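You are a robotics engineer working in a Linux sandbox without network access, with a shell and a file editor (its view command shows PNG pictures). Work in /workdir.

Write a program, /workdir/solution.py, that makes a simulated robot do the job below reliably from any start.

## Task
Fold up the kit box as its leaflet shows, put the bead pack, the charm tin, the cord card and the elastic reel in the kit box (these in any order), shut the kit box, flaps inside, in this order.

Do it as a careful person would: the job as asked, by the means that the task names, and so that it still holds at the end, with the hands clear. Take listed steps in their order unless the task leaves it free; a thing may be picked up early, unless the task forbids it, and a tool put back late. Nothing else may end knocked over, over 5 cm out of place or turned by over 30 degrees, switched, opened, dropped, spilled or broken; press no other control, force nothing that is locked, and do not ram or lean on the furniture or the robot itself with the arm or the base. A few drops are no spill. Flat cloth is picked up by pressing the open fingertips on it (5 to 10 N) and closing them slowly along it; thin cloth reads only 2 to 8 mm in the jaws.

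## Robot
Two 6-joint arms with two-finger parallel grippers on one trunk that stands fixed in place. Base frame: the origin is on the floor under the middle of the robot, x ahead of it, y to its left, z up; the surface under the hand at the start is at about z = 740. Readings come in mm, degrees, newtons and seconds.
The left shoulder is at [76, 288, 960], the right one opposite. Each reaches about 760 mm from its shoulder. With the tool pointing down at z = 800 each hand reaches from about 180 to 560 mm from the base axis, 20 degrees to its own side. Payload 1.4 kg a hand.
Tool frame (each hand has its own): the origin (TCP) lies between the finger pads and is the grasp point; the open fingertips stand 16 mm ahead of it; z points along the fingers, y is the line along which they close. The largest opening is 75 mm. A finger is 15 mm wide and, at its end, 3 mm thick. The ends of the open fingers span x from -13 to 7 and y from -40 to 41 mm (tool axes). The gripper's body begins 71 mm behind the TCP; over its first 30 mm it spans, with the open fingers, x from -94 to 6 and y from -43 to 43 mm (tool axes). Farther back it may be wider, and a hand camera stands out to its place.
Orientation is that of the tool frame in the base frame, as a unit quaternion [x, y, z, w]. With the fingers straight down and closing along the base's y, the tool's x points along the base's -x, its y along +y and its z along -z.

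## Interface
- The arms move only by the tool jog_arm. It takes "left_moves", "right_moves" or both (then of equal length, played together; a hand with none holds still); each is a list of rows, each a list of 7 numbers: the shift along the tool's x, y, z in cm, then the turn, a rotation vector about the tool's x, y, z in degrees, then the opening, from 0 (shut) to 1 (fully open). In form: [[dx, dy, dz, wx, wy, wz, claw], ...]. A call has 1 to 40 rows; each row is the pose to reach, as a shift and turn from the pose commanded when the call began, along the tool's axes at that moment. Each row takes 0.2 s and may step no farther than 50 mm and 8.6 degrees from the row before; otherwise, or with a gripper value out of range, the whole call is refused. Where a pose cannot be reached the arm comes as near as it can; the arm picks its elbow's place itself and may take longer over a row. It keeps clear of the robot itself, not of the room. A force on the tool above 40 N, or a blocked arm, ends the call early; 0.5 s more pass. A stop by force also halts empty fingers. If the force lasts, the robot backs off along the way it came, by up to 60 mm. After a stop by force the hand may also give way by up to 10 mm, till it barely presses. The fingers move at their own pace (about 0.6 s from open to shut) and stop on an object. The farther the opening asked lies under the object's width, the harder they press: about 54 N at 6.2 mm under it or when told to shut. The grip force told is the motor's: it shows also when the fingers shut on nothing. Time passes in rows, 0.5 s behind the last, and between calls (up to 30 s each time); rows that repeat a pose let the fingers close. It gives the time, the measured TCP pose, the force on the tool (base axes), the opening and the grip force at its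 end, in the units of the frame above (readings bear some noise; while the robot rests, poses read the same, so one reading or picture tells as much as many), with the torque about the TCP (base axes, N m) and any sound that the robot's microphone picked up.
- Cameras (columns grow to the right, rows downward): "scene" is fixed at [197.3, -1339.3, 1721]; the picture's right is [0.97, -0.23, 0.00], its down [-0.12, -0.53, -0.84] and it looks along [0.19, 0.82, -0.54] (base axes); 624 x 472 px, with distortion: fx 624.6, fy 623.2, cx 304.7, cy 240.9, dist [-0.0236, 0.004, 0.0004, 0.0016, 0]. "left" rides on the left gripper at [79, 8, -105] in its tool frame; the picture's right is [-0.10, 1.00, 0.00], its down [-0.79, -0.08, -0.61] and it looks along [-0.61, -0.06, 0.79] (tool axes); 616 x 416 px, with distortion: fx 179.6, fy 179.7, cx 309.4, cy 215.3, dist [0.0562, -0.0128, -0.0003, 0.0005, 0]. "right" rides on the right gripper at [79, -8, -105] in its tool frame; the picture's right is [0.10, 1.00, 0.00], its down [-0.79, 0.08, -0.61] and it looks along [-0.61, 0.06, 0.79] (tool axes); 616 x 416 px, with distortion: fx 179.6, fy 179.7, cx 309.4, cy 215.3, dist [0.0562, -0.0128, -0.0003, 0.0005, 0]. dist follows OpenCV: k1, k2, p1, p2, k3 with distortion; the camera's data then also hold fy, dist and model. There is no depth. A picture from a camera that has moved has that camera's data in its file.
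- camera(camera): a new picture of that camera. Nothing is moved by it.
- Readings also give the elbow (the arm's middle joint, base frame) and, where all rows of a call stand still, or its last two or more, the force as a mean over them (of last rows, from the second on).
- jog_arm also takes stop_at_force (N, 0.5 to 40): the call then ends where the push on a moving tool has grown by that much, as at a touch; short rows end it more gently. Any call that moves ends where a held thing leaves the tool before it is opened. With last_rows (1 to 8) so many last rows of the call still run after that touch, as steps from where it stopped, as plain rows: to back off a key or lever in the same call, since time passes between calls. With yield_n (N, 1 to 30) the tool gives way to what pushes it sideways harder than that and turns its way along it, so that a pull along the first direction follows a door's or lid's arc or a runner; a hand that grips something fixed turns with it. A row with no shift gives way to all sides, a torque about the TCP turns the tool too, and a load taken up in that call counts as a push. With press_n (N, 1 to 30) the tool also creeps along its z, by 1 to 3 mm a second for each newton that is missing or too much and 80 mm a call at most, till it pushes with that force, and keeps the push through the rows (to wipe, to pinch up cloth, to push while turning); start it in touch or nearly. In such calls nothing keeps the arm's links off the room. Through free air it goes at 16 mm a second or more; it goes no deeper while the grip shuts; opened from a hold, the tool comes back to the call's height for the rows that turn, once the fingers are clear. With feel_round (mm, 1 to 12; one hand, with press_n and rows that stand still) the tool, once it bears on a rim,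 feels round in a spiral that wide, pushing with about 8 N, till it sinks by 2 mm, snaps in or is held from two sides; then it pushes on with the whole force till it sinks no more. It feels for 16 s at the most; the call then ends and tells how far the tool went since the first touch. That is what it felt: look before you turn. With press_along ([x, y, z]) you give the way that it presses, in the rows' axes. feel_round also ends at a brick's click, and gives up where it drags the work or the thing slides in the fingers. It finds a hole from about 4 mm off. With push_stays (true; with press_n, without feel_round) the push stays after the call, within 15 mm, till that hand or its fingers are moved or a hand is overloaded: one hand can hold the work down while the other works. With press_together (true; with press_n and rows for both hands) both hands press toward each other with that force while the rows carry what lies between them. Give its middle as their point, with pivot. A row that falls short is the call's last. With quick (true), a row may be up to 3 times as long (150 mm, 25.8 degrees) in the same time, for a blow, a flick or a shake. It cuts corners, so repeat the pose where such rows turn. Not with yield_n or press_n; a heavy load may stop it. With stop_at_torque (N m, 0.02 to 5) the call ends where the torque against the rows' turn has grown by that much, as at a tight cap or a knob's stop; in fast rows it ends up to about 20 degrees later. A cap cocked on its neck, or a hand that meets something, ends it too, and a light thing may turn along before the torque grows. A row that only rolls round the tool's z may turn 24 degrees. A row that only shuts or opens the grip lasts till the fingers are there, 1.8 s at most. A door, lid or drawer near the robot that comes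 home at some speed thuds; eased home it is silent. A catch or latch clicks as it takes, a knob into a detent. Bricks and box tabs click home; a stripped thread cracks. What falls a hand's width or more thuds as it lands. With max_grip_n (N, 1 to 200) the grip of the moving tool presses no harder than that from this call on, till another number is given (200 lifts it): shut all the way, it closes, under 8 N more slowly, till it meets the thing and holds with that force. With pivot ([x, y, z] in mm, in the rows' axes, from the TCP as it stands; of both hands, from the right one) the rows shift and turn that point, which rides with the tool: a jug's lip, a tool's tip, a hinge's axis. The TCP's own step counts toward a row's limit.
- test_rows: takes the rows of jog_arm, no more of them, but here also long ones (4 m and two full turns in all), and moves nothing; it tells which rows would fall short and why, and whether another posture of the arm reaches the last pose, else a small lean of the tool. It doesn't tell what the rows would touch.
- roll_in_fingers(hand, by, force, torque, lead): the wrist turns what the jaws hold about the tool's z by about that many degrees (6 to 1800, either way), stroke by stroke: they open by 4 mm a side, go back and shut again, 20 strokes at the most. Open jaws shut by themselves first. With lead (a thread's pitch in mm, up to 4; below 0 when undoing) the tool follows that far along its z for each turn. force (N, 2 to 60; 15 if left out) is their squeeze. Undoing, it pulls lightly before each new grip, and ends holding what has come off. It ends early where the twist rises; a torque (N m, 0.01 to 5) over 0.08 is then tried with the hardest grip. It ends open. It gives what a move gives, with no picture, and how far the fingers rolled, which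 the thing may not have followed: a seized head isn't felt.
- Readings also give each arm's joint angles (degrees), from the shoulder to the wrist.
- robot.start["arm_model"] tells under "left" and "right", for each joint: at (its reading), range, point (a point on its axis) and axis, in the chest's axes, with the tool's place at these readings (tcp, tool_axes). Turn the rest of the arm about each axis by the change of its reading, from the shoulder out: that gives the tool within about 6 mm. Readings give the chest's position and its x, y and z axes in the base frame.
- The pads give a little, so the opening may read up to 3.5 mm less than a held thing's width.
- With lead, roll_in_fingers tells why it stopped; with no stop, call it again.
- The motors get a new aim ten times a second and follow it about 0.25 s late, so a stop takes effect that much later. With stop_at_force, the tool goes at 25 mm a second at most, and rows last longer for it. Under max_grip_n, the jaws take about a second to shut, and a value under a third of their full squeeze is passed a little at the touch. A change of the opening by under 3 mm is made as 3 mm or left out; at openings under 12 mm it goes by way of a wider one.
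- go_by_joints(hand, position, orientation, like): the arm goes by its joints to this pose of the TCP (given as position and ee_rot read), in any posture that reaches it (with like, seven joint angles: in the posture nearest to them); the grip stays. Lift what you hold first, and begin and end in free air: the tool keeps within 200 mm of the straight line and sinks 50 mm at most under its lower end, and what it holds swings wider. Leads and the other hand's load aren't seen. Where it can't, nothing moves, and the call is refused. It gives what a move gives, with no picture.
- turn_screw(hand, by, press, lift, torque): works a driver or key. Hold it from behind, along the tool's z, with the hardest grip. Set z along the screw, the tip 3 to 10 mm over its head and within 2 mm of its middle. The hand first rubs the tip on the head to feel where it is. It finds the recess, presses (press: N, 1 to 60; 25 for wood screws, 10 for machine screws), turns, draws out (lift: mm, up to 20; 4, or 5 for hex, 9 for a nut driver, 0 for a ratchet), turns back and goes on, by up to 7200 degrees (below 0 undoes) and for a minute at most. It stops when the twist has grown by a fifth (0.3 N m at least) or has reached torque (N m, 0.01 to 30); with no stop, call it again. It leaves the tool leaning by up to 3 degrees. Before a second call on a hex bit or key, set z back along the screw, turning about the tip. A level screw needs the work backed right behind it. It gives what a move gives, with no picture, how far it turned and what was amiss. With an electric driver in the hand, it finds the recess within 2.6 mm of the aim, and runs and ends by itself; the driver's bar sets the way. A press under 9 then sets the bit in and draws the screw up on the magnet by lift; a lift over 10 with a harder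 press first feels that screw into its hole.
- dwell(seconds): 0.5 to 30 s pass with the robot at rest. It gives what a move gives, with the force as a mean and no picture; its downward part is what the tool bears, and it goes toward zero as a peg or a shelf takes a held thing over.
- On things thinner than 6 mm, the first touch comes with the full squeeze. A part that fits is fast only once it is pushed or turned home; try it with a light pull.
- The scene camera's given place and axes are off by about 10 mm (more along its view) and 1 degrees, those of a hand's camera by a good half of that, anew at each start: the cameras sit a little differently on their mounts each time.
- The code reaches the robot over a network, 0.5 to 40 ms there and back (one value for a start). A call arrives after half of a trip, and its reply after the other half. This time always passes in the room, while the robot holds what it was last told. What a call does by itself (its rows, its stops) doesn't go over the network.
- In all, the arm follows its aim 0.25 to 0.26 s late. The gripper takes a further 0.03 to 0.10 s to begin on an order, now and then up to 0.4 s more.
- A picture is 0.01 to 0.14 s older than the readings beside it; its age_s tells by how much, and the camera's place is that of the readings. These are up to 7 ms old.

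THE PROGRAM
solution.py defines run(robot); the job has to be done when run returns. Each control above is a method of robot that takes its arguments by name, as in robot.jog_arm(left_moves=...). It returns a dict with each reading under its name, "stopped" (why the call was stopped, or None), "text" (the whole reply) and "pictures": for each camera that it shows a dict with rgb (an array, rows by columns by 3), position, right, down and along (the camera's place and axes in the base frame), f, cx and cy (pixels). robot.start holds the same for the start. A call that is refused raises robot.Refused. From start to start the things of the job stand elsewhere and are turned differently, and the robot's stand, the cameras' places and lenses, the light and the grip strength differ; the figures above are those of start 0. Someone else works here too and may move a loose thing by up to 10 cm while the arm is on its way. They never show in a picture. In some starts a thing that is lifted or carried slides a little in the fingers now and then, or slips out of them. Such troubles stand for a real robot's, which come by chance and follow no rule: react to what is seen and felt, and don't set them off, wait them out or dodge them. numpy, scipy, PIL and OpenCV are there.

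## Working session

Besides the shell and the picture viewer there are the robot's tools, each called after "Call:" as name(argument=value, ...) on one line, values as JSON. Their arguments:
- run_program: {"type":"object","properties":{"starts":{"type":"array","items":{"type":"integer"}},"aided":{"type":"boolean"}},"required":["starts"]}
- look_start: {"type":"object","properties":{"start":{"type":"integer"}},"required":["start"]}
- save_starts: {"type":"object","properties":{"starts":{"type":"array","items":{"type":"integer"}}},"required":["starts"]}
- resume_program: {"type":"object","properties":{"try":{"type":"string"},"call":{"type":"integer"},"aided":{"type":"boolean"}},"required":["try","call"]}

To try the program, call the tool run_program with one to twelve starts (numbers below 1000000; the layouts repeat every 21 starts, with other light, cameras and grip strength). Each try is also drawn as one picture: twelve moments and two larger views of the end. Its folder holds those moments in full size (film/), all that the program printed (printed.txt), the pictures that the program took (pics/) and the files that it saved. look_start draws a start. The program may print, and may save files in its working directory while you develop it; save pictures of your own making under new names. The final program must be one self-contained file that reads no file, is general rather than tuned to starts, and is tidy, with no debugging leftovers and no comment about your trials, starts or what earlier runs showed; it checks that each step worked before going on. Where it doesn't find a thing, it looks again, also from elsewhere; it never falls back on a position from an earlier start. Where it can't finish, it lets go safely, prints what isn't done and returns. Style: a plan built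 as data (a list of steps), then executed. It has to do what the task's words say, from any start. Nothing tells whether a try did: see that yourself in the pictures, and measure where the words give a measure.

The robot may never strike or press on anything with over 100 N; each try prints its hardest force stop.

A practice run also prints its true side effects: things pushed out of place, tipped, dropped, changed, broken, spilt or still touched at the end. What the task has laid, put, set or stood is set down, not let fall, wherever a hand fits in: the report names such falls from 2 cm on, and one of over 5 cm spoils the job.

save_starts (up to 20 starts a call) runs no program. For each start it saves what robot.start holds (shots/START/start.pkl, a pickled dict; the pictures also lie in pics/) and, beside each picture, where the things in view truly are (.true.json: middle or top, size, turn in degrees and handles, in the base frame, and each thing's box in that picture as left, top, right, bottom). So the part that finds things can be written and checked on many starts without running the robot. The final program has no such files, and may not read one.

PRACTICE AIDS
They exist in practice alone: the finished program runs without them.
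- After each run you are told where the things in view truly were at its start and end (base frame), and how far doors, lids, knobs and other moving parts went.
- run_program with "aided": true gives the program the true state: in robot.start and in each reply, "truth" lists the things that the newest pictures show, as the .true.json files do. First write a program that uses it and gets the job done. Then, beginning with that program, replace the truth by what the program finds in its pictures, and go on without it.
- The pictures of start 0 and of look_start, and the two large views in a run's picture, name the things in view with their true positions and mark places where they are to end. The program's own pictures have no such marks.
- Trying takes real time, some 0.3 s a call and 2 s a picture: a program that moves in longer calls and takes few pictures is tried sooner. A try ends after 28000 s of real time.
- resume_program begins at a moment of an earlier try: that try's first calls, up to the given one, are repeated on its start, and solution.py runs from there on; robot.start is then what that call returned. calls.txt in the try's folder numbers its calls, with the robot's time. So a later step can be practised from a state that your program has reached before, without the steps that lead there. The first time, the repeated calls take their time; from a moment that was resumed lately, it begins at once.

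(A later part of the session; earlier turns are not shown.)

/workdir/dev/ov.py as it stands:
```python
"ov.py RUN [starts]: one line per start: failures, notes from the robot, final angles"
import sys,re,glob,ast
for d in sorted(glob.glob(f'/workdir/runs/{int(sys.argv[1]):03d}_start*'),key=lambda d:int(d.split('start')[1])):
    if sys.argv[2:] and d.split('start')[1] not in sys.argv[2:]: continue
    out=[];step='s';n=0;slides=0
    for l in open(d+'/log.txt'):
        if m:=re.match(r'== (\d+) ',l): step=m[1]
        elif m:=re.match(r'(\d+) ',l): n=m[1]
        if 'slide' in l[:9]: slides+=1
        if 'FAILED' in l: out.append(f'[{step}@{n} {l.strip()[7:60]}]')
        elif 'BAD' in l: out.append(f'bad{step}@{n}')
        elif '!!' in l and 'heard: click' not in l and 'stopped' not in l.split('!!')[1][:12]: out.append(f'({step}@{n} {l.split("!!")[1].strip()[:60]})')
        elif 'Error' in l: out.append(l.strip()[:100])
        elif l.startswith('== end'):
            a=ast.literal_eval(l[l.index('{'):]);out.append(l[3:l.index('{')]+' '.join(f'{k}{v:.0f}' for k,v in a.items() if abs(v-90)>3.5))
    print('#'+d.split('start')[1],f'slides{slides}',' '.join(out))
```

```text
truly, at the start (base frame, mm): kit box middle [463.0, 224.0, 741.0], turned -67.0 degrees; bead pack middle [335.0, -169.0, 754.0], turned -46.0 degrees; kit box inside top [464.0, 224.0, 743.0], turned -67.0 degrees; charm tin middle [386.0, -121.0, 754.0], turned -46.0 degrees; cord card middle [440.0, -69.0, 754.0], turned -46.0 degrees; elastic reel middle [495.0, -17.0, 754.0], turned -46.0 degrees; kit box wall top middle [361.0, 180.0, 741.0], turned to -0.0 degrees (shut 90.0, open 0.0); kit box inner wall middle [339.0, 170.0, 741.0], turned to 0.0 degrees (shut 90.0, open 0.0); kit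 box front wall middle [384.0, 190.0, 741.0], turned to -0.0 degrees (shut 90.0, open 0.0); kit box right front ear middle [429.0, 80.0, 741.0], turned to -0.0 degrees (shut 90.0, open 0.0); kit box left front ear middle [336.0, 297.0, 741.0], turned to -0.0 degrees (shut 90.0, open 0.0); kit box right side middle [510.0, 115.0, 741.0], turned to 0.0 degrees (shut 90.0, open 0.0); beige goods board middle [415.0, -93.0, 743.0], turned -46.0 degrees; kit box left side middle [416.0, 332.0, 741.0], turned to 0.0 degrees (shut 90.0, open 0.0); kit box back wall middle [542.0, 257.0, 741.0], turned to -0.0 degrees (shut 90.0, open 0.0); kit box right back ear middle [588.0, 149.0, 741.0], turned to 0.0 degrees (shut 90.0, open 0.0)
truly, at the end (base frame, mm): kit box middle [367.0, 207.0, 741.0], turned -12.0 degrees; kit box inside top [367.0, 209.0, 743.0], turned -12.0 degrees; kit box lid middle [368.0, 214.0, 783.0], turned to 93.9 degrees (shut 90.0, open 0.0); kit box wall top middle [354.0, 147.0, 785.0], turned to 80.9 degrees (shut 90.0, open 0.0); kit box front wall middle [354.0, 144.0, 763.0], turned to 89.4 degrees (shut 90.0, open 0.0); kit box inner wall middle [355.0, 151.0, 764.0], turned to 98.1 degrees (shut 90.0, open 0.0); kit box lid flap middle [356.0, 155.0, 765.0], turned to 85.6 degrees (shut 90.0, open 0.0); kit box back wall middle [380.0, 271.0, 763.0], turned to 87.2 degrees (shut 90.0, open 0.0); kit box left front ear middle [286.0, 162.0, 763.0], turned to 89.5 degrees (shut 90.0, open 0.0); kit box left back ear middle [309.0, 281.0, 763.0], turned to 89.3 degrees (shut 90.0, open 0.0); kit box left lid wing middle [280.0, 230.0, 768.0], turned to 97.3 degrees (shut 90.0, open 0.0); kit box left side middle [272.0, 227.0, 763.0], turned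 to 90.0 degrees (shut 90.0, open 0.0); kit box right side middle [461.0, 187.0, 763.0], turned to 90.2 degrees (shut 90.0, open 0.0); beige goods board middle [415.0, -93.0, 743.0], turned -46.0 degrees
truly, parts that move: kit box wall top turns from 90 (shut) to 0 (open) degrees: -0 at the start, -0 to 98.6 on the way, 80.9 at the end; kit box inner wall turns from 90 (shut) to 0 (open) degrees: 0 at the start, 0 to 109.8 on the way, 98.1 at the end; kit box front wall turns from 90 (shut) to 0 (open) degrees: -0 at the start, -0 to 91.1 on the way, 89.4 at the end; kit box right front ear turns from 90 (shut) to 0 (open) degrees: -0 at the start, -13.9 to 165.2 on the way, 89.6 at the end; kit box left front ear turns from 90 (shut) to 0 (open) degrees: -0 at the start, -10.8 to 165.5 on the way, 89.5 at the end; kit box right side turns from 90 (shut) to 0 (open) degrees: 0 at the start, 0 to 141 on the way, 90.2 at the end; kit box left side turns from 90 (shut) to 0 (open) degrees: 0 at the start, 0 to 139.5 on the way, 90 at the end; kit box back wall turns from 90 (shut) to 0 (open) degrees: -0 at the start, -0.4 to 90.6 on the way, 87.2 at the end
put the elastic reel in the box: it is not between the fingers

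start 153: the program ran to its end; ended at 783 s after 516 calls; force stops 0; side effects: none; picture: runs/081_start153/film.png
truly, at the start (base frame, mm): kit box middle [435.0, 186.0, 741.0], turned -88.0 degrees; bead pack middle [442.0, -32.0, 754.0], turned -121.0 degrees; kit box inside top [436.0, 186.0, 743.0], turned -88.0 degrees; charm tin middle [502.0, -68.0, 754.0], turned -121.0 degrees; cord card middle [566.0, -107.0, 754.0], turned -121.0 degrees; elastic reel middle [630.0, -146.0, 754.0], turned -121.0 degrees; kit box inner wall middle [300.0, 182.0, 741.0], turned to 0.0 degrees (shut 90.0, open 0.0); kit box wall top middle [324.0, 183.0, 741.0], turned to -0.0 degrees (shut 90.0, open 0.0); kit box front wall middle [349.0, 184.0, 741.0], turned to -0.0 degrees (shut 90.0, open 0.0); kit box right front ear middle [350.0, 66.0, 741.0], turned to -0.0 degrees (shut 90.0, open 0.0); kit box right side middle [438.0, 68.0, 741.0], turned to 0.0 degrees (shut 90.0, open 0.0); kit box left front ear middle [343.0, 302.0, 741.0], turned to -0.0 degrees (shut 90.0, open 0.0); kit box left side middle [431.0, 305.0, 741.0], turned to 0.0 degrees (shut 90.0, open 0.0); kit box back wall middle [520.0, 189.0, 741.0], turned to -0.0 degrees (shut 90.0, open 0.0); kit box right back ear middle [523.0, 71.0, 741.0], turned to 0.0 degrees (shut 90.0, open 0.0); kit box left back ear middle [516.0, 307.0, 741.0], turned to 0.0 degrees (shut 90.0, open 0.0)
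truly, at the end (base frame, mm): kit box middle [365.0, 152.0, 741.0], turned -14.0 degrees; kit box inside top [366.0, 154.0, 743.0], turned -14.0 degrees; kit box lid middle [367.0, 159.0, 782.0], turned to 95.2 degrees (shut 90.0, open 0.0); kit box wall top middle [351.0, 93.0, 785.0], turned to 82.7 degrees (shut 90.0, open 0.0); kit box front wall middle [350.0, 90.0, 763.0], turned to 89.4 degrees (shut 90.0, open 0.0); kit box inner wall middle [352.0, 97.0, 764.0], turned to 96.3 degrees (shut 90.0, open 0.0); kit box lid flap middle [353.0, 101.0, 762.0], turned to 84.3 degrees (shut 90.0, open 0.0); kit box back wall middle [381.0, 216.0, 763.0], turned to 87.3 degrees (shut 90.0, open 0.0); kit box left front ear middle [283.0, 110.0, 763.0], turned to 89.5 degrees (shut 90.0, open 0.0); kit box left back ear middle [310.0, 229.0, 763.0], turned to 89.4 degrees (shut 90.0, open 0.0); kit box left lid wing middle [280.0, 179.0, 766.0], turned to 98.8 degrees (shut 90.0, open 0.0); kit box right side middle [459.0, 129.0, 763.0], turned to 90.3 degrees (shut 90.0, open 0.0); kit box left side middle [272.0, 176.0, 763.0], turned to 90.0 degrees (shut 90.0, open 0.0); beige goods board middle [537.0, -89.0, 743.0], turned -121.0 degrees
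truly, parts that move: kit box inner wall turns from 90 (shut) to 0 (open) degrees: 0 at the start, 0 to 110 on the way, 96.3 at the end; kit box wall top turns from 90 (shut) to 0 (open) degrees: -0 at the start, -0 to 98.1 on the way, 82.7 at the end; kit box front wall turns from 90 (shut) to 0 (open) degrees: -0 at the start, -0 to 90.7 on the way, 89.4 at the end; kit box right front ear turns from 90 (shut) to 0 (open) degrees: -0 at the start, -25.4 to 161 on the way, 89.6 at the end; kit box right side turns from 90 (shut) to 0 (open) degrees: 0 at the start, 0 to 145.1 on the way, 90.3 at the end; kit box left front ear turns from 90 (shut) to 0 (open) degrees: -0 at the start, -27.9 to 165.4 on the way, 89.5 at the end; kit box left side turns from 90 (shut) to 0 (open) degrees: 0 at the start, 0 to 146.3 on the way, 90 at the end; kit box back wall turns from 90 (shut) to 0 (open) degrees: -0 at the start, -0.3 to 90.6 on the way, 87.3 at the end

start 159: the program ran to its end; ended at 792 s after 519 calls; force stops 0; side effects: none; picture: runs/081_start159/film.png
truly, at the start (base frame, mm): kit box middle [458.0, 167.0, 741.0], turned -115.0 degrees; bead pack middle [364.0, -68.0, 754.0], turned -134.0 degrees; kit box inside top [459.0, 166.0, 743.0], turned -115.0 degrees; charm tin middle [414.0, -117.0, 754.0], turned -134.0 degrees; cord card middle [468.0, -169.0, 754.0], turned -134.0 degrees; elastic reel middle [522.0, -222.0, 754.0], turned -134.0 degrees; kit box right front ear middle [329.0, 96.0, 741.0], turned to -0.0 degrees (shut 90.0, open 0.0); kit box right side middle [408.0, 59.0, 741.0], turned to 0.0 degrees (shut 90.0, open 0.0); kit box front wall middle [380.0, 203.0, 741.0], turned to -0.0 degrees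 (shut 90.0, open 0.0); kit box wall top middle [357.0, 213.0, 741.0], turned to -0.0 degrees (shut 90.0, open 0.0); kit box inner wall middle [335.0, 223.0, 741.0], turned to -0.0 degrees (shut 90.0, open 0.0); kit box right back ear middle [486.0, 24.0, 741.0], turned to 0.0 degrees (shut 90.0, open 0.0); kit box back wall middle [536.0, 131.0, 741.0], turned to -0.0 degrees (shut 90.0, open 0.0); kit box left front ear middle [427.0, 311.0, 741.0], turned to -0.0 degrees (shut 90.0, open 0.0); beige goods board middle [443.0, -145.0, 743.0], turned -134.0 degrees; kit box right lid wing middle [566.0, -2.0, 741.0], turned to 0.0 degrees (shut 90.0, open 0.0)
truly, at the end (base frame, mm): kit box middle [423.0, 121.0, 741.0], turned -24.0 degrees; kit box inside top [424.0, 123.0, 743.0], turned -24.0 degrees; kit box lid middle [426.0, 127.0, 781.0], turned to 95.9 degrees (shut 90.0, open 0.0); kit box wall top middle [398.0, 65.0, 785.0], turned to 81.6 degrees (shut 90.0, open 0.0); kit box front wall middle [397.0, 62.0, 763.0], turned to 89.4 degrees (shut 90.0, open 0.0); kit box inner wall middle [400.0, 69.0, 764.0], turned to 97.5 degrees (shut 90.0, open 0.0); kit box lid flap middle [402.0, 73.0, 761.0], turned to 83.6 degrees (shut 90.0, open 0.0); kit box back wall middle [450.0, 181.0, 763.0], turned to 87.3 degrees (shut 90.0, open 0.0); kit box left back ear middle [382.0, 206.0, 763.0], turned to 89.4 degrees (shut 90.0, open 0.0); kit box left front ear middle [335.0, 94.0, 763.0], turned to 89.5 degrees (shut 90.0, open 0.0); kit box left lid wing middle [342.0, 163.0, 765.0], turned to 94.9 degrees (shut 90.0, open 0.0); kit box left side middle [335.0, 160.0, 763.0], turned to 90.0 degrees (shut 90.0, open 0.0); kit box right side middle [511.0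, 82.0, 763.0], turned to 89.7 degrees (shut 90.0, open 0.0); beige goods board middle [443.0, -145.0, 743.0], turned -134.0 degrees
truly, parts that move: kit box right front ear turns from 90 (shut) to 0 (open) degrees: -0 at the start, -25.1 to 165.3 on the way, 89.5 at the end; kit box right side turns from 90 (shut) to 0 (open) degrees: 0 at the start, 0 to 145 on the way, 89.7 at the end; kit box front wall turns from 90 (shut) to 0 (open) degrees: -0 at the start, -0 to 90.9 on the way, 89.4 at the end; kit box wall top turns from 90 (shut) to 0 (open) degrees: -0 at the start, -0 to 97.8 on the way, 81.6 at the end; kit box inner wall turns from 90 (shut) to 0 (open) degrees: -0 at the start, -0 to 111.5 on the way, 97.5 at the end; kit box right back ear turns from 90 (shut) to 0 (open) degrees: 0 at the start, -25 to 169.1 on the way, 90.2 at the end; kit box back wall turns from 90 (shut) to 0 (open) degrees: -0 at the start, -0.3 to 90.6 on the way, 87.3 at the end; kit box left front ear turns from 90 (shut) to 0 (open) degrees: -0 at the start, -9.2 to 165 on the way, 89.5 at the end

start 160: the program ran to its end; ended at 842 s after 545 calls; force stops 0; side effects: none; picture: runs/081_start160/film.png
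truly, at the start (base frame, mm): kit box middle [466.0, 28.0, 741.0], turned 8.0 degrees; bead pack middle [337.0, -296.0, 754.0], turned -69.0 degrees; kit box inside top [466.0, 30.0, 743.0], turned 8.0 degrees; charm tin middle [403.0, -271.0, 754.0], turned -69.0 degrees; cord card middle [472.0, -243.0, 754.0], turned -69.0 degrees; elastic reel middle [542.0, -216.0, 754.0], turned -69.0 degrees; beige goods board middle [440.0, -256.0, 743.0], turned -69.0 degrees; kit box left side middle [349.0, 11.0, 741.0], turned to 0.0 degrees (shut 90.0, open 0.0); kit box left back ear middle [337.0, 96.0, 741.0], turned to 0.0 degrees (shut 90.0, open 0.0); kit box left front ear middle [362.0, -76.0, 741.0], turned to -0.0 degrees (shut 90.0, open 0.0); kit box inner wall middle [486.0, -105.0, 741.0], turned to 0.0 degrees (shut 90.0, open 0.0); kit box left lid wing middle [335.0, 180.0, 741.0], turned to 0.0 degrees (shut 90.0, open 0.0); kit box wall top middle [482.0, -81.0, 741.0], turned to -0.0 degrees (shut 90.0, open 0.0); kit box front wall middle [479.0, -57.0, 741.0], turned to -0.0 degrees (shut 90.0, open 0.0); kit box back wall middle [454.0, 113.0, 741.0], turned to -0.0 degrees (shut 90.0, open 0.0); kit box lid middle [443.0, 193.0, 741.0], turned to -0.0 degrees (shut 90.0, open 0.0)
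truly, at the end (base frame, mm): kit box middle [444.0, 40.0, 741.0], turned -13.0 degrees; kit box inside top [445.0, 42.0, 743.0], turned -13.0 degrees; kit box wall top middle [430.0, -19.0, 785.0], turned to 85.6 degrees (shut 90.0, open 0.0); kit box lid middle [445.0, 45.0, 781.0], turned to 93.2 degrees (shut 90.0, open 0.0); kit box front wall middle [430.0, -23.0, 763.0], turned to 89.3 degrees (shut 90.0, open 0.0); kit box inner wall middle [431.0, -16.0, 764.0], turned to 93.4 degrees (shut 90.0, open 0.0); kit box lid flap middle [432.0, -12.0, 761.0], turned to 86.9 degrees (shut 90.0, open 0.0); kit box back wall middle [459.0, 102.0, 763.0], turned to 90.0 degrees (shut 90.0, open 0.0); kit box left front ear middle [363.0, -3.0, 763.0], turned to 89.5 degrees (shut 90.0, open 0.0); kit box left back ear middle [388.0, 116.0, 763.0], turned to 89.7 degrees (shut 90.0, open 0.0); kit box left lid wing middle [357.0, 64.0, 765.0], turned to 96.2 degrees (shut 90.0, open 0.0); kit box left side middle [350.0, 62.0, 763.0], turned to 89.9 degrees (shut 90.0, open 0.0); kit box right side middle [538.0, 18.0, 763.0], turned to 89.5 degrees (shut 90.0, open 0.0); beige goods board middle [440.0, -256.0, 743.0], turned -69.0 degrees; box leaflet middle [862.0, -75.0, 873.0], turned -75.0 degrees
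truly, parts that move: kit box left side turns from 90 (shut) to 0 (open) degrees: 0 at the start, 0 to 136.5 on the way, 89.9 at the end; kit box left back ear turns from 90 (shut) to 0 (open) degrees: 0 at the start, -4.5 to 172 on the way, 89.7 at the end; kit box left front ear turns from 90 (shut) to 0 (open) degrees: -0 at the start, -4.5 to 165.8 on the way, 89.5 at the end; kit box inner wall turns from 90 (shut) to 0 (open) degrees: 0 at the start, 0 to 110.3 on the way, 93.4 at the end; kit box left lid wing turns from 90 (shut) to 0 (open) degrees: 0 at the start, 0 to 161.1 on the way, 96.2 at the end; kit box wall top turns from 90 (shut) to 0 (open) degrees: -0 at the start, -0 to 97.3 on the way, 85.6 at the end; kit box front wall turns from 90 (shut) to 0 (open) degrees: -0 at the start, -0 to 91 on the way, 89.3 at the end; kit box back wall turns from 90 (shut) to 0 (open) degrees: -0 at the start, -0.2 to 90.6 on the way, 90 at the end

start 163: the program ran to its end; ended at 918 s after 616 calls; force stops 0; side effects: none; picture: runs/081_start163/film.png
truly, at the start (base frame, mm): kit box middle [448.0, 259.0, 741.0], turned -117.0 degrees; bead pack middle [537.0, -14.0, 754.0], turned 113.0 degrees; kit box inside top [450.0, 258.0, 743.0], turned -117.0 degrees; charm tin middle [473.0, -42.0, 754.0], turned 113.0 degrees; cord card middle [404.0, -72.0, 754.0], turned 113.0 degrees; elastic reel middle [335.0, -102.0, 754.0], turned 113.0 degrees; kit box right front ear middle [317.0, 194.0, 741.0], turned to -0.0 degrees (shut 90.0, open 0.0); kit box front wall middle [372.0, 298.0, 741.0], turned to -0.0 degrees (shut 90.0, open 0.0); kit box wall top middle [350.0, 309.0, 741.0], turned to -0.0 degrees (shut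 90.0, open 0.0); kit box right side middle [395.0, 154.0, 741.0], turned to 0.0 degrees (shut 90.0, open 0.0); kit box inner wall middle [328.0, 320.0, 741.0], turned to 0.0 degrees (shut 90.0, open 0.0); beige goods board middle [436.0, -58.0, 743.0], turned 113.0 degrees; kit box right back ear middle [471.0, 115.0, 741.0], turned to 0.0 degrees (shut 90.0, open 0.0); kit box back wall middle [525.0, 220.0, 741.0], turned to -0.0 degrees (shut 90.0, open 0.0); kit box left front ear middle [424.0, 404.0, 741.0], turned to -0.0 degrees (shut 90.0, open 0.0); kit box left side middle [502.0, 364.0, 741.0], turned to 0.0 degrees (shut 90.0, open 0.0)
truly, at the end (base frame, mm): kit box middle [363.0, 192.0, 741.0], turned -17.0 degrees; kit box inside top [364.0, 194.0, 743.0], turned -17.0 degrees; kit box lid middle [365.0, 199.0, 783.0], turned to 94.2 degrees (shut 90.0, open 0.0); kit box wall top middle [345.0, 134.0, 785.0], turned to 83.4 degrees (shut 90.0, open 0.0); kit box front wall middle [344.0, 131.0, 763.0], turned to 89.3 degrees (shut 90.0, open 0.0); kit box inner wall middle [347.0, 138.0, 764.0], turned to 95.6 degrees (shut 90.0, open 0.0); kit box lid flap middle [348.0, 142.0, 764.0], turned to 85.3 degrees (shut 90.0, open 0.0); kit box back wall middle [382.0, 255.0, 763.0], turned to 87.2 degrees (shut 90.0, open 0.0); kit box left back ear middle [312.0, 272.0, 763.0], turned to 89.3 degrees (shut 90.0, open 0.0); kit box left lid wing middle [277.0, 224.0, 767.0], turned to 91.2 degrees (shut 90.0, open 0.0); kit box right side middle [455.0, 164.0, 763.0], turned to 90.7 degrees (shut 90.0, open 0.0); kit box left side middle [271.0, 220.0, 763.0], turned to 89.9 degrees (shut 90.0, open 0.0); beige goods board middle [436.0, -58.0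, 743.0], turned 113.0 degrees
truly, parts that move: kit box right front ear turns from 90 (shut) to 0 (open) degrees: -0 at the start, -24.7 to 165.8 on the way, 89.6 at the end; kit box front wall turns from 90 (shut) to 0 (open) degrees: -0 at the start, -0 to 90.8 on the way, 89.3 at the end; kit box wall top turns from 90 (shut) to 0 (open) degrees: -0 at the start, -0 to 98.2 on the way, 83.4 at the end; kit box right side turns from 90 (shut) to 0 (open) degrees: 0 at the start, 0 to 145 on the way, 90.7 at the end; kit box inner wall turns from 90 (shut) to 0 (open) degrees: 0 at the start, 0 to 108.4 on the way, 95.6 at the end; kit box right back ear turns from 90 (shut) to 0 (open) degrees: 0 at the start, -24.7 to 172 on the way, 89.4 at the end; kit box back wall turns from 90 (shut) to 0 (open) degrees: -0 at the start, -0.3 to 90.6 on the way, 87.2 at the end; kit box left front ear turns from 90 (shut) to 0 (open) degrees: -0 at the start, -14.5 to 165.3 on the way, 89.5 at the end
fold up the right side: it stands at 3 degrees

start 164: the program ran to its end; ended at 900 s after 597 calls; force stops 0; side effects: none; picture: runs/081_start164/film.png
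truly, at the start (base frame, mm): kit box middle [475.0, 182.0, 741.0], turned -7.0 degrees; bead pack middle [597.0, -116.0, 754.0], turned 81.0 degrees; kit box inside top [476.0, 184.0, 743.0], turned -7.0 degrees; charm tin middle [528.0, -106.0, 754.0], turned 81.0 degrees; cord card middle [454.0, -94.0, 754.0], turned 81.0 degrees; elastic reel middle [380.0, -83.0, 754.0], turned 81.0 degrees; kit box left front ear middle [347.0, 110.0, 741.0], turned to -0.0 degrees (shut 90.0, open 0.0); kit box left side middle [358.0, 197.0, 741.0], turned to 0.0 degrees (shut 90.0, open 0.0); kit box left back ear middle [370.0, 282.0, 741.0], turned to 0.0 degrees (shut 90.0, open 0.0); kit box front wall middle [464.0, 97.0, 741.0], turned to -0.0 degrees (shut 90.0, open 0.0); kit box wall top middle [461.0, 72.0, 741.0], turned to -0.0 degrees (shut 90.0, open 0.0); beige goods board middle [489.0, -100.0, 743.0], turned 81.0 degrees; kit box inner wall middle [458.0, 48.0, 741.0], turned to 0.0 degrees (shut 90.0, open 0.0); kit box back wall middle [487.0, 267.0, 741.0], turned to -0.0 degrees (shut 90.0, open 0.0); kit box left lid wing middle [391.0, 364.0, 741.0], turned to 0.0 degrees (shut 90.0, open 0.0); kit box lid middle [497.0, 347.0, 741.0], turned to -0.0 degrees (shut 90.0, open 0.0)
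truly, at the end (base frame, mm): kit box middle [366.0, 179.0, 741.0], turned -22.0 degrees; kit box inside top [367.0, 181.0, 743.0], turned -22.0 degrees; kit box wall top middle [343.0, 123.0, 785.0], turned to 82.4 degrees (shut 90.0, open 0.0); kit box lid middle [369.0, 186.0, 782.0], turned to 95.2 degrees (shut 90.0, open 0.0); kit box front wall middle [342.0, 120.0, 763.0], turned to 89.4 degrees (shut 90.0, open 0.0); kit box inner wall middle [345.0, 126.0, 764.0], turned to 96.6 degrees (shut 90.0, open 0.0); kit box lid flap middle [346.0, 130.0, 762.0], turned to 84.3 degrees (shut 90.0, open 0.0); kit box back wall middle [390.0, 240.0, 763.0], turned to 87.3 degrees (shut 90.0, open 0.0); kit box left front ear middle [279.0, 149.0, 763.0], turned to 89.5 degrees (shut 90.0, open 0.0); kit box left back ear middle [322.0, 263.0, 763.0], turned to 89.3 degrees (shut 90.0, open 0.0); kit box left lid wing middle [284.0, 218.0, 766.0], turned to 95.4 degrees (shut 90.0, open 0.0); kit box left side middle [276.0, 216.0, 763.0], turned to 89.7 degrees (shut 90.0, open 0.0); kit box right side middle [455.0, 143.0, 763.0], turned to 91.0 degrees (shut 90.0, open 0.0); beige goods board middle [489.0, -99.0, 743.0], turned 81.0 degrees
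truly, parts that move: kit box left front ear turns from 90 (shut) to 0 (open) degrees: -0 at the start, -11.9 to 165.7 on the way, 89.5 at the end; kit box left side turns from 90 (shut) to 0 (open) degrees: 0 at the start, 0 to 140 on the way, 89.7 at the end; kit box left back ear turns from 90 (shut) to 0 (open) degrees: 0 at the start, -11.8 to 160.4 on the way, 89.3 at the end; kit box front wall turns from 90 (shut) to 0 (open) degrees: -0 at the start, -0 to 90.8 on the way, 89.4 at the end; kit box wall top turns from 90 (shut) to 0 (open) degrees: -0 at the start, -0 to 98.2 on the way, 82.4 at the end; kit box inner wall turns from 90 (shut) to 0 (open) degrees: 0 at the start, 0 to 110.3 on the way, 96.6 at the end; kit box back wall turns from 90 (shut) to 0 (open) degrees: -0 at the start, -0.2 to 90.6 on the way, 87.3 at the end; kit box left lid wing turns from 90 (shut) to 0 (open) degrees: 0 at the start, 0 to 160.7 on the way, 95.4 at the end
put the charm tin in the box: it is not between the fingers

start 165: the program ran to its end; ended at 714 s after 489 calls; force stops 0; side effects: none; picture: runs/081_start165/film.png
truly, at the start (base frame, mm): kit box middle [410.0, 82.0, 741.0], turned -77.0 degrees; bead pack middle [577.0, -258.0, 754.0], turned 72.0 degrees; kit box inside top [412.0, 82.0, 743.0], turned -77.0 degrees; charm tin middle [511.0, -236.0, 754.0], turned 72.0 degrees; cord card middle [440.0, -213.0, 754.0], turned 72.0 degrees; elastic reel middle [369.0, -189.0, 754.0], turned 72.0 degrees; kit box inner wall middle [279.0, 51.0, 741.0], turned to -0.0 degrees (shut 90.0, open 0.0); kit box wall top middle [302.0, 56.0, 741.0], turned to -0.0 degrees (shut 90.0, open 0.0); kit box front wall middle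 [326.0, 62.0, 741.0], turned to -0.0 degrees (shut 90.0, open 0.0); kit box left front ear middle [297.0, 176.0, 741.0], turned to -0.0 degrees (shut 90.0, open 0.0); kit box right front ear middle [352.0, -53.0, 741.0], turned to -0.0 degrees (shut 90.0, open 0.0); beige goods board middle [473.0, -224.0, 743.0], turned 72.0 degrees; kit box left side middle [383.0, 197.0, 741.0], turned to 0.0 degrees (shut 90.0, open 0.0); kit box right side middle [437.0, -33.0, 741.0], turned to 0.0 degrees (shut 90.0, open 0.0); kit box back wall middle [493.0, 102.0, 741.0], turned to -0.0 degrees (shut 90.0, open 0.0); kit box left back ear middle [465.0, 216.0, 741.0], turned to 0.0 degrees (shut 90.0, open 0.0)
truly, at the end (base frame, mm): kit box middle [468.0, 38.0, 741.0], turned -13.0 degrees; kit box inside top [468.0, 39.0, 743.0], turned -13.0 degrees; kit box lid middle [470.0, 44.0, 781.0], turned to 95.8 degrees (shut 90.0, open 0.0); kit box wall top middle [454.0, -22.0, 785.0], turned to 81.9 degrees (shut 90.0, open 0.0); kit box front wall middle [454.0, -25.0, 763.0], turned to 89.4 degrees (shut 90.0, open 0.0); kit box inner wall middle [455.0, -18.0, 764.0], turned to 97.0 degrees (shut 90.0, open 0.0); kit box lid flap middle [456.0, -14.0, 761.0], turned to 83.8 degrees (shut 90.0, open 0.0); kit box back wall middle [483.0, 101.0, 763.0], turned to 87.4 degrees (shut 90.0, open 0.0); kit box left front ear middle [387.0, -6.0, 763.0], turned to 89.6 degrees (shut 90.0, open 0.0); kit box left back ear middle [412.0, 113.0, 763.0], turned to 89.4 degrees (shut 90.0, open 0.0); kit box left lid wing middle [380.0, 63.0, 765.0], turned to 93.1 degrees (shut 90.0, open 0.0); kit box left side middle [374.0, 59.0, 763.0], turned to 90.8 degrees (shut 90.0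, open 0.0); kit box right side middle [562.0, 16.0, 763.0], turned to 89.7 degrees (shut 90.0, open 0.0); beige goods board middle [473.0, -224.0, 743.0], turned 72.0 degrees; box leaflet middle [846.0, 38.0, 873.0], turned -89.0 degrees
truly, parts that move: kit box inner wall turns from 90 (shut) to 0 (open) degrees: -0 at the start, -0 to 109.9 on the way, 97 at the end; kit box wall top turns from 90 (shut) to 0 (open) degrees: -0 at the start, -0 to 98.4 on the way, 81.9 at the end; kit box front wall turns from 90 (shut) to 0 (open) degrees: -0 at the start, -0 to 91.5 on the way, 89.4 at the end; kit box left front ear turns from 90 (shut) to 0 (open) degrees: -0 at the start, -6.9 to 165.9 on the way, 89.6 at the end; kit box right front ear turns from 90 (shut) to 0 (open) degrees: -0 at the start, -19.9 to 164.5 on the way, 89.5 at the end; kit box left side turns from 90 (shut) to 0 (open) degrees: 0 at the start, 0 to 137.7 on the way, 90.8 at the end; kit box right side turns from 90 (shut) to 0 (open) degrees: 0 at the start, 0 to 143.1 on the way, 89.7 at the end; kit box back wall turns from 90 (shut) to 0 (open) degrees: -0 at the start, -0.2 to 90.6 on the way, 87.4 at the end
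put the charm tin in the box: it has been moved

start 166: the program ran to its end; ended at 762 s after 503 calls; force stops 0; side effects: none; picture: runs/081_start166/film.png
truly, at the start (base frame, mm): kit box middle [462.0, 67.0, 741.0], turned -93.0 degrees; bead pack middle [333.0, -183.0, 754.0], turned -81.0 degrees; kit box inside top [464.0, 67.0, 743.0], turned -93.0 degrees; charm tin middle [402.0, -173.0, 754.0], turned -81.0 degrees; cord card middle [476.0, -162.0, 754.0], turned -81.0 degrees; elastic reel middle [550.0, -151.0, 754.0], turned -81.0 degrees; kit box inner wall middle [327.0, 74.0, 741.0], turned to 0.0 degrees (shut 90.0, open 0.0); kit box wall top middle [351.0, 73.0, 741.0], turned to -0.0 degrees (shut 90.0, open 0.0); kit box front wall middle [376.0, 72.0, 741.0], turned to -0.0 degrees (shut 90.0, open 0.0); beige goods board middle [442.0, -167.0, 743.0], turned -81.0 degrees; kit box left front ear middle [381.0, 190.0, 741.0], turned to -0.0 degrees (shut 90.0, open 0.0); kit box right front ear middle [367.0, -46.0, 741.0], turned to -0.0 degrees (shut 90.0, open 0.0); kit box left side middle [469.0, 185.0, 741.0], turned to 0.0 degrees (shut 90.0, open 0.0); kit box right side middle [455.0, -51.0, 741.0], turned to 0.0 degrees (shut 90.0, open 0.0); kit box back wall middle [548.0, 62.0, 741.0], turned to -0.0 degrees (shut 90.0, open 0.0); kit box right back ear middle [540.0, -56.0, 741.0], turned to 0.0 degrees (shut 90.0, open 0.0)
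truly, at the end (base frame, mm): kit box middle [454.0, 54.0, 741.0], turned -11.0 degrees; kit box inside top [455.0, 55.0, 743.0], turned -11.0 degrees; kit box lid middle [456.0, 61.0, 783.0], turned to 94.3 degrees (shut 90.0, open 0.0); kit box wall top middle [442.0, -6.0, 785.0], turned to 86.3 degrees (shut 90.0, open 0.0); kit box front wall middle [442.0, -9.0, 763.0], turned to 89.3 degrees (shut 90.0, open 0.0); kit box inner wall middle [443.0, -2.0, 764.0], turned to 92.8 degrees (shut 90.0, open 0.0); kit box lid flap middle [444.0, 2.0, 764.0], turned to 85.2 degrees (shut 90.0, open 0.0); kit box back wall middle [467.0, 118.0, 763.0], turned to 87.2 degrees (shut 90.0, open 0.0); kit box left front ear middle [374.0, 8.0, 763.0], turned to 89.5 degrees (shut 90.0, open 0.0); kit box left back ear middle [396.0, 128.0, 763.0], turned to 89.3 degrees (shut 90.0, open 0.0); kit box left lid wing middle [367.0, 76.0, 767.0], turned to 97.2 degrees (shut 90.0, open 0.0); kit box left side middle [360.0, 73.0, 763.0], turned to 89.9 degrees (shut 90.0, open 0.0); kit box right side middle [549.0, 35.0, 763.0], turned to 89.6 degrees (shut 90.0, open 0.0); beige goods board middle [442.0, -167.0, 743.0], turned -81.0 degrees; box leaflet middle [843.0, 71.0, 873.0], turned -87.0 degrees
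truly, parts that move: kit box inner wall turns from 90 (shut) to 0 (open) degrees: 0 at the start, 0 to 107.2 on the way, 92.8 at the end; kit box wall top turns from 90 (shut) to 0 (open) degrees: -0 at the start, -0 to 98.2 on the way, 86.3 at the end; kit box front wall turns from 90 (shut) to 0 (open) degrees: -0 at the start, -0 to 90.8 on the way, 89.3 at the end; kit box left front ear turns from 90 (shut) to 0 (open) degrees: -0 at the start, -14 to 166.6 on the way, 89.5 at the end; kit box right front ear turns from 90 (shut) to 0 (open) degrees: -0 at the start, -8.5 to 164.8 on the way, 89.5 at the end; kit box left side turns from 90 (shut) to 0 (open) degrees: 0 at the start, 0 to 141 on the way, 89.9 at the end; kit box right side turns from 90 (shut) to 0 (open) degrees: 0 at the start, 0 to 138.4 on the way, 89.6 at the end; kit box back wall turns from 90 (shut) to 0 (open) degrees: -0 at the start, -0.3 to 90.6 on the way, 87.2 at the end
put the elastic reel in the box: a finger stands on something

start 167: the program ran to its end; ended at 876 s after 563 calls; force stops 0; side effects: none; picture: runs/081_start167/film.png
truly, at the start (base frame, mm): kit box middle [394.0, 210.0, 741.0], turned 39.0 degrees; bead pack middle [288.0, -69.0, 754.0], turned -114.0 degrees; kit box inside top [393.0, 212.0, 743.0], turned 39.0 degrees; charm tin middle [352.0, -98.0, 754.0], turned -114.0 degrees; cord card middle [421.0, -129.0, 754.0], turned -114.0 degrees; elastic reel middle [489.0, -160.0, 754.0], turned -114.0 degrees; kit box left side middle [302.0, 136.0, 741.0], turned to 0.0 degrees (shut 90.0, open 0.0); kit box left front ear middle [357.0, 68.0, 741.0], turned to -0.0 degrees (shut 90.0, open 0.0); kit box left back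 ear middle [249.0, 203.0, 741.0], turned to 0.0 degrees (shut 90.0, open 0.0); beige goods board middle [389.0, -114.0, 743.0], turned -114.0 degrees; kit box front wall middle [448.0, 144.0, 741.0], turned to -0.0 degrees (shut 90.0, open 0.0); kit box back wall middle [340.0, 277.0, 741.0], turned to -0.0 degrees (shut 90.0, open 0.0); kit box wall top middle [463.0, 124.0, 741.0], turned to -0.0 degrees (shut 90.0, open 0.0); kit box inner wall middle [479.0, 105.0, 741.0], turned to -0.0 degrees (shut 90.0, open 0.0); kit box left lid wing middle [204.0, 275.0, 741.0], turned to 0.0 degrees (shut 90.0, open 0.0); kit box lid middle [290.0, 340.0, 741.0], turned to -0.0 degrees (shut 90.0, open 0.0)
truly, at the end (base frame, mm): kit box middle [475.0, 41.0, 741.0], turned -15.0 degrees; kit box inside top [475.0, 43.0, 743.0], turned -15.0 degrees; kit box lid middle [476.0, 46.0, 781.0], turned to 93.2 degrees (shut 90.0, open 0.0); kit box wall top middle [459.0, -18.0, 785.0], turned to 80.4 degrees (shut 90.0, open 0.0); kit box front wall middle [458.0, -21.0, 763.0], turned to 89.4 degrees (shut 90.0, open 0.0); kit box inner wall middle [460.0, -14.0, 765.0], turned to 98.5 degrees (shut 90.0, open 0.0); kit box back wall middle [491.0, 103.0, 763.0], turned to 90.0 degrees (shut 90.0, open 0.0); kit box lid flap middle [461.0, -11.0, 761.0], turned to 86.9 degrees (shut 90.0, open 0.0); kit box left front ear middle [392.0, 0.0, 763.0], turned to 89.5 degrees (shut 90.0, open 0.0); kit box left back ear middle [421.0, 118.0, 763.0], turned to 89.5 degrees (shut 90.0, open 0.0); kit box right side middle [568.0, 16.0, 763.0], turned to 89.5 degrees (shut 90.0, open 0.0); kit box left lid wing middle [388.0, 67.0, 765.0], turned to 97.2 degrees (shut 90.0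, open 0.0); kit box left side middle [381.0, 66.0, 763.0], turned to 89.8 degrees (shut 90.0, open 0.0); beige goods board middle [389.0, -114.0, 743.0], turned -114.0 degrees; box leaflet middle [785.0, 60.0, 873.0], turned -89.0 degrees
truly, parts that move: kit box left side turns from 90 (shut) to 0 (open) degrees: 0 at the start, 0 to 138.3 on the way, 89.8 at the end; kit box left front ear turns from 90 (shut) to 0 (open) degrees: -0 at the start, -8.2 to 165.9 on the way, 89.5 at the end; kit box left back ear turns from 90 (shut) to 0 (open) degrees: 0 at the start, -8.2 to 167.7 on the way, 89.5 at the end; kit box front wall turns from 90 (shut) to 0 (open) degrees: -0 at the start, -0 to 91.1 on the way, 89.4 at the end; kit box back wall turns from 90 (shut) to 0 (open) degrees: -0 at the start, -0.4 to 90.6 on the way, 90 at the end; kit box wall top turns from 90 (shut) to 0 (open) degrees: -0 at the start, -0 to 97.5 on the way, 80.4 at the end; kit box inner wall turns from 90 (shut) to 0 (open) degrees: -0 at the start, -0 to 110.2 on the way, 98.5 at the end; kit box left lid wing turns from 90 (shut) to 0 (open) degrees: 0 at the start, 0 to 162.3 on the way, 97.2 at the end
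```

```bash
cd /workdir
cp -r src dev/bak/src081; python3 dev/ov.py 81; cat dev/wrap.py
```

```text
#148 slides5 end @514 758s real 2665s wt84 iw95 rw98 lid96 lw95 flap84
#150 slides6 [13@451 it is not between the fingers] [14@494 it is not between the fingers] end @571 875s real 2836s lw98 wt84 lid94 iw95 flap86 rw100
#151 slides7 end @560 855s real 2929s lw99 lid94 flap85 rw95 wt82 iw97
#152 slides6 [14@517 it is not between the fingers] end @588 859s real 2838s wt81 iw98 lw97 lid94 rw99 flap86
#153 slides7 end @516 783s real 2648s iw96 wt83 lid95 lw99 rw97 flap84
#159 slides7 end @519 792s real 2693s wt82 iw98 rw96 lw95 lid96 flap84
#160 slides5 end @545 842s real 2870s lw96 wt86 rw99
#163 slides8 [1@113 it stands at 3 degrees] end @616 918s real 3029s wt83 iw96 lid94 rw99 flap85
#164 slides8 [13@507 it is not between the fingers] end @597 900s real 3000s wt82 iw97 lw95 lid95 rw98 flap84
#165 slides3 bads@12 [13@396 it has been moved] end @489 714s real 2465s iw97 wt82 lid96 rw98 flap84
#166 slides4 [14@430 a finger stands on something] end @503 762s real 2527s wt86 lw97 lid94 rw96 flap85
#167 slides8 bad4@192 end @563 876s real 2924s wt80 iw98 lw97 rw99


# ================================================================ development wrapper
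import pickle, sys, time, traceback
np.set_printoptions(precision=0, suppress=True, linewidth=200)
LOG = open("log.txt", "w", buffering=1)
LEADS = []
SHORT = {"left side": "LS", "right side": "RS", "left front ear": "lfe", "right front ear": "rfe", "left back ear": "lbe",
         "right back ear": "rbe", "front wall": "fw", "wall top": "wt", "inner wall": "iw", "back wall": "bw", "lid": "lid",
         "lid flap": "flap", "flap": "flap", "left lid wing": "lw", "right lid wing": "rw", "left wing": "lw", "right wing": "rw"}


def log(*a):
    print(*a, file=LOG)


def vec(v):
    return ",".join(f"{x:.0f}" for x in np.asarray(v, float) + 0.0).replace("-0,", "0,")


class Spy:
    def __init__(s, robot):
        s.robot, s.start, s.Refused, s.n, s.job = robot, robot.start, robot.Refused, 0, None
        s.things, s.ang, s.shown, s.ref, s.clock = {}, {}, {}, None, 0
        s.see(robot.start)

    def see(s, r):
        for t in r.get("truth", []):
            s.things[t["name"]] = t
            if "now" in t and t["name"][8:] in SHORT:
                s.ang[SHORT[t["name"][8:]]] = t["now"]

    def truebox(s):
        t = s.things.get("kit box")
        return t and pose(turn(Z, t["yaw"]), t["centre"])

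    def __getattr__(s, name):
        def call(**k):
            r = getattr(s.robot, name)(**k)
            s.n += 1
            s.see(r)
            s.clock = r.get("clock", s.clock)
            if name != "camera":
                s.note(name, k, r)
                if "leant" in r["text"] and s.n > getattr(s.__class__, "leant", 0) + 15:
                    s.__class__.leant = s.n
                    for c in ("scene", "left", "right"):
                        s.robot.camera(camera=c); s.n += 1
                    log(f"   pics@{s.n}", vec(r["left_joint angles"]), vec(r["right_joint angles"]))
            return r
        return call

    def note(s, name, k, r):
        a = s.job.arms
        st = [f for f in traceback.extract_stack() if f.name not in ("call", "note", "send", "run", "go", "braced", "attempt", "spied", "<lambda>")]
        who = "/".join(f.name[:9] + (str(f.lineno) if f.name == "perform" else "") for f in st[-2:])
        old, a.reply = a.reply, r
        txt = ""
        for h in HANDS:
            if h + "_moves" in k or norm(a.arm[h].push) > 0:
                e = a.tip(h) - tip_of(a.aim(h))
                txt += f" {h[0].upper()}({vec(a.tip(h))})e({vec(e)})" + (f"F({vec(a.push(h))})" if norm(a.arm[h].push) > 0.1 else "") + (f"g{a.gap(h):.0f}" if a.gap(h) > 1 else "") + (f"G{r[h + '_grasp_force']:.0f}" if a.gap(h) > 1 and r[h + "_grasp_force"] > 1 else "")
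                if norm(np.array(r[h + "_wrist_force"])) > 32: txt += f"W{norm(np.array(r[h + '_wrist_force'])):.0f}"
        for h in HANDS:
            if h + "_moves" in k:
                st = r["stopped"] if r["stopped"] and f"({h} hand)" in r["stopped"] and "left the" not in r["stopped"] else None
                rows = k[h + "_moves"]
                row = rows[min(int(st.split("row ")[1].split()[0]), len(rows)) - 1] if st and "row " in st else rows[-1]
                C = a.arm[h].sent @ pose(turn(unit(row[3:6]), norm(np.array(row[3:6]))), 10 * np.array(row[:3]))
                for rep in ([old, r] if st else [r]):
                    Mz = read_tool(rep, h); dq = joints_for(h, C) - joints_for(h, Mz); D = inverse(Mz) @ C
                    rec = [h, bool(st), len(rows), dq, norm(D[:3, 3]), norm(rotation_vector(D[:3, :3])), rep[h + "_wrist_force"], joints_for(h, Mz), s.n, st]
                    if st or norm(D[:3, 3]) > 40: LEADS.append(rec)
                    if st: txt += f" lead[{len(rows)}]({vec(dq)};{rec[4]:.0f};{rec[5]:.0f})"
        d = hands_apart(a.pose("left"), a.pose("right"))
        a.reply = old
        if d < 8:
            txt += f" CLOSE{d:.0f}"
        for n, v in s.ang.items():
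            if abs(v - s.shown.get(n, 0)) > 1.5:
                txt += f" {n}={v:.0f}"
                s.shown[n] = v
        for n in ("beige goods board", *GOODS):
            if n in s.things:
                c = np.array(s.things[n]["centre"][:2]); was = s.shown.setdefault(n, c)
                if norm(c - was) > 4 and (n == "beige goods board" or not any(a.laden(h) for h in HANDS)):
                    txt += f" MOVED {n[-5:]}({vec(c - was)})"; s.shown[n] = c
        B = s.truebox()
        if B is not None and s.ref is not None:
            D = inverse(a.frame) @ s.ref @ B
            dy = bearing(*D[:2, 0])
            if norm(D[:3, 3]) > 2.5 or abs(dy) > 1.5 or s.things["kit box"].get("tilt", 0) > 1:
                txt += f" box({vec(D[:3, 3])};{dy:.0f};t{s.things['kit box'].get('tilt', 0):.0f})"
        extra = [l for l in r["text"].split("\n") if l and not l.startswith(("left_", "right_", "chest", "clock", "left joints", "right joints", "stops so far"))]
        log(f"{s.n} {who.replace('spied_att/', '').replace('perform', 'p')}{txt}", *(["!!", " ".join(extra).replace("out of reach, approached as far as the arm can","OOR")[:260]] if extra else []))


def plain(job, spy, index):
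    arms = {k: v for k, v in job.arms.__dict__.items() if k not in ("robot", "tracker", "arm", "reply")}
    return pickle.dumps(dict(tracker=job.tracker.__dict__, table=job.table.__dict__, arms=arms, arm={h: a.__dict__ for h, a in job.arms.arm.items()},
                             reply={k: v for k, v in job.arms.reply.items() if k not in ("pictures", "arm_model")},
                             job={k: v for k, v in job.__dict__.items() if k not in ("tracker", "arms", "table", "planner")},
                             spy={k: v for k, v in spy.__dict__.items() if k not in ("robot", "start", "Refused", "job")}, index=index))


def restored(spy, state):
    S = pickle.loads(state)
    def make(cls, d):
        o = cls.__new__(cls); o.__dict__.update(d); return o
    job = make(Job, S["job"])
    job.tracker, job.table = make(Tracker, S["tracker"]), make(Table, S["table"])
    job.arms = make(Arms, {**S["arms"], "robot": spy, "tracker": job.tracker, "reply": S["reply"], "arm": {h: make(Arm, d) for h, d in S["arm"].items()}})
    job.planner = Planner(job.tracker, job.table)
    spy.__dict__.update(S["spy"])
    return job, S["index"]


def after(cls, name, then):
    inner = getattr(cls, name)
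    def spied(self, *a, **k):
        r = inner(self, *a, **k)
        then(self, r, *a, **k)
        return r
    setattr(cls, name, spied)


real_run = run


def run(robot):
    spy, states, t0 = Spy(robot), {}, time.time()

    def snap(job, step):
        states[spy.n] = plain(job, spy, PLAN.index(step))
        pickle.dump(states, open("state.pkl", "wb"))
        pickle.dump(LEADS, open("leads.pkl", "wb"))

    def looked(job, ok, pictures, *a, **k):
        t, B, txt = job.tracker, spy.truebox(), ""
        if ok and B is not None:
            if spy.ref is not None:
                D = inverse(job.arms.frame) @ spy.ref @ B
                txt = f"off({vec(D[:3, 3])};{bearing(*D[:2, 0]):.1f})"
            spy.ref = job.arms.frame @ inverse(B)
        log(f"   look@{spy.n} {'ok' if ok else 'BAD'} n{len(pictures)} fit{vec(t.last_fit)} place({vec(t.place)}) {txt}")

    def measured(job, angles, *scans):
        log("   measured", " ".join(f"{SHORT[n]}={v:.0f}" + (f"({spy.ang[SHORT[n]]:.0f})" if SHORT[n] in spy.ang else "") for n, v in angles.items() if abs(v) > 3 or abs(spy.ang.get(SHORT[n], 0)) > 3))

    def scanned(job, r, ranges, **k):
        log("   scanned", " ".join(f"{SHORT[n]}={r[n]:.0f}({spy.ang.get(SHORT[n], -99):.0f})" for n in ranges))

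    after(Job, "measure", scanned)

    def ready(job, team, steps):
        log(f"   team@{spy.n}", [(p.hand[0], [a if isinstance(a, str) else np.round(a).astype(int).tolist() for a in p.stroke.args]) for p in team], f"margin {job.planner.choose([team])[1]:.0f}")
        snap(job, steps[0])

    def spotted(job, place, name, *a, **k):
        t = spy.things.get(name)
        log(f"   spot {name}", vec(job.table.goods[name]) if place else None, f"true {vec([*apply(spy.ref, t['centre'])[:2], t['yaw'] + bearing(*spy.ref[:2, 0])])}" if t and spy.ref is not None else "")

    after(Job, "take_in", looked); after(Job, "make_ready", ready); after(Job, "spot", spotted)
    after(Planner, "leg", lambda p, r, grips, path: log("   slide", vec(r[1][0]), "->", vec(r[1][-1]), "of", vec(path[-1]), [q.stroke.args for q in r[0]]))
    inner_attempt, inner_init, inner_failed = attempt, Job.__init__, Failed.__init__

    def spied_attempt(job, steps):
        log(f"== {PLAN.index(steps[0])} {steps[0].title} @{spy.n} {spy.clock:.0f}s real {time.time() - t0:.0f}s")
        snap(job, steps[0])
        if PLAN.index(steps[0]) >= STOP:
            raise KeyboardInterrupt
        return inner_attempt(job, steps)

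    def init(job, robot):
        spy.job = job
        if STATE:
            other, index = restored(spy, STATE)
            job.__dict__.update(other.__dict__)
            job.survey = lambda: None
            global SKIP
            SKIP = index
        else:
            inner_init(job, robot)

    def failed(e, *a):
        inner_failed(e, *a)
        log("   FAILED", *a)

    Job.__init__, Failed.__init__ = init, failed
    globals()["attempt"] = lambda job, steps: PLAN.index(steps[0]) < SKIP or (job.__dict__.pop("survey", 0), spied_attempt(job, steps))
    globals()["print"] = lambda *a, file=None, _p=__builtins__["print"] if isinstance(__builtins__, dict) else __builtins__.print: _p(*a, file=file) if file else _p(str(a[0])[:110])
    try:
        real_run(spy)
    except KeyboardInterrupt:
        pass
    except Exception:
        log(traceback.format_exc())
        print(traceback.format_exc()[-400:])
    pickle.dump(LEADS, open("leads.pkl", "wb"))
    log(f"== end @{spy.n} {spy.clock:.0f}s real {time.time() - t0:.0f}s", spy.ang)


SKIP = 0
```

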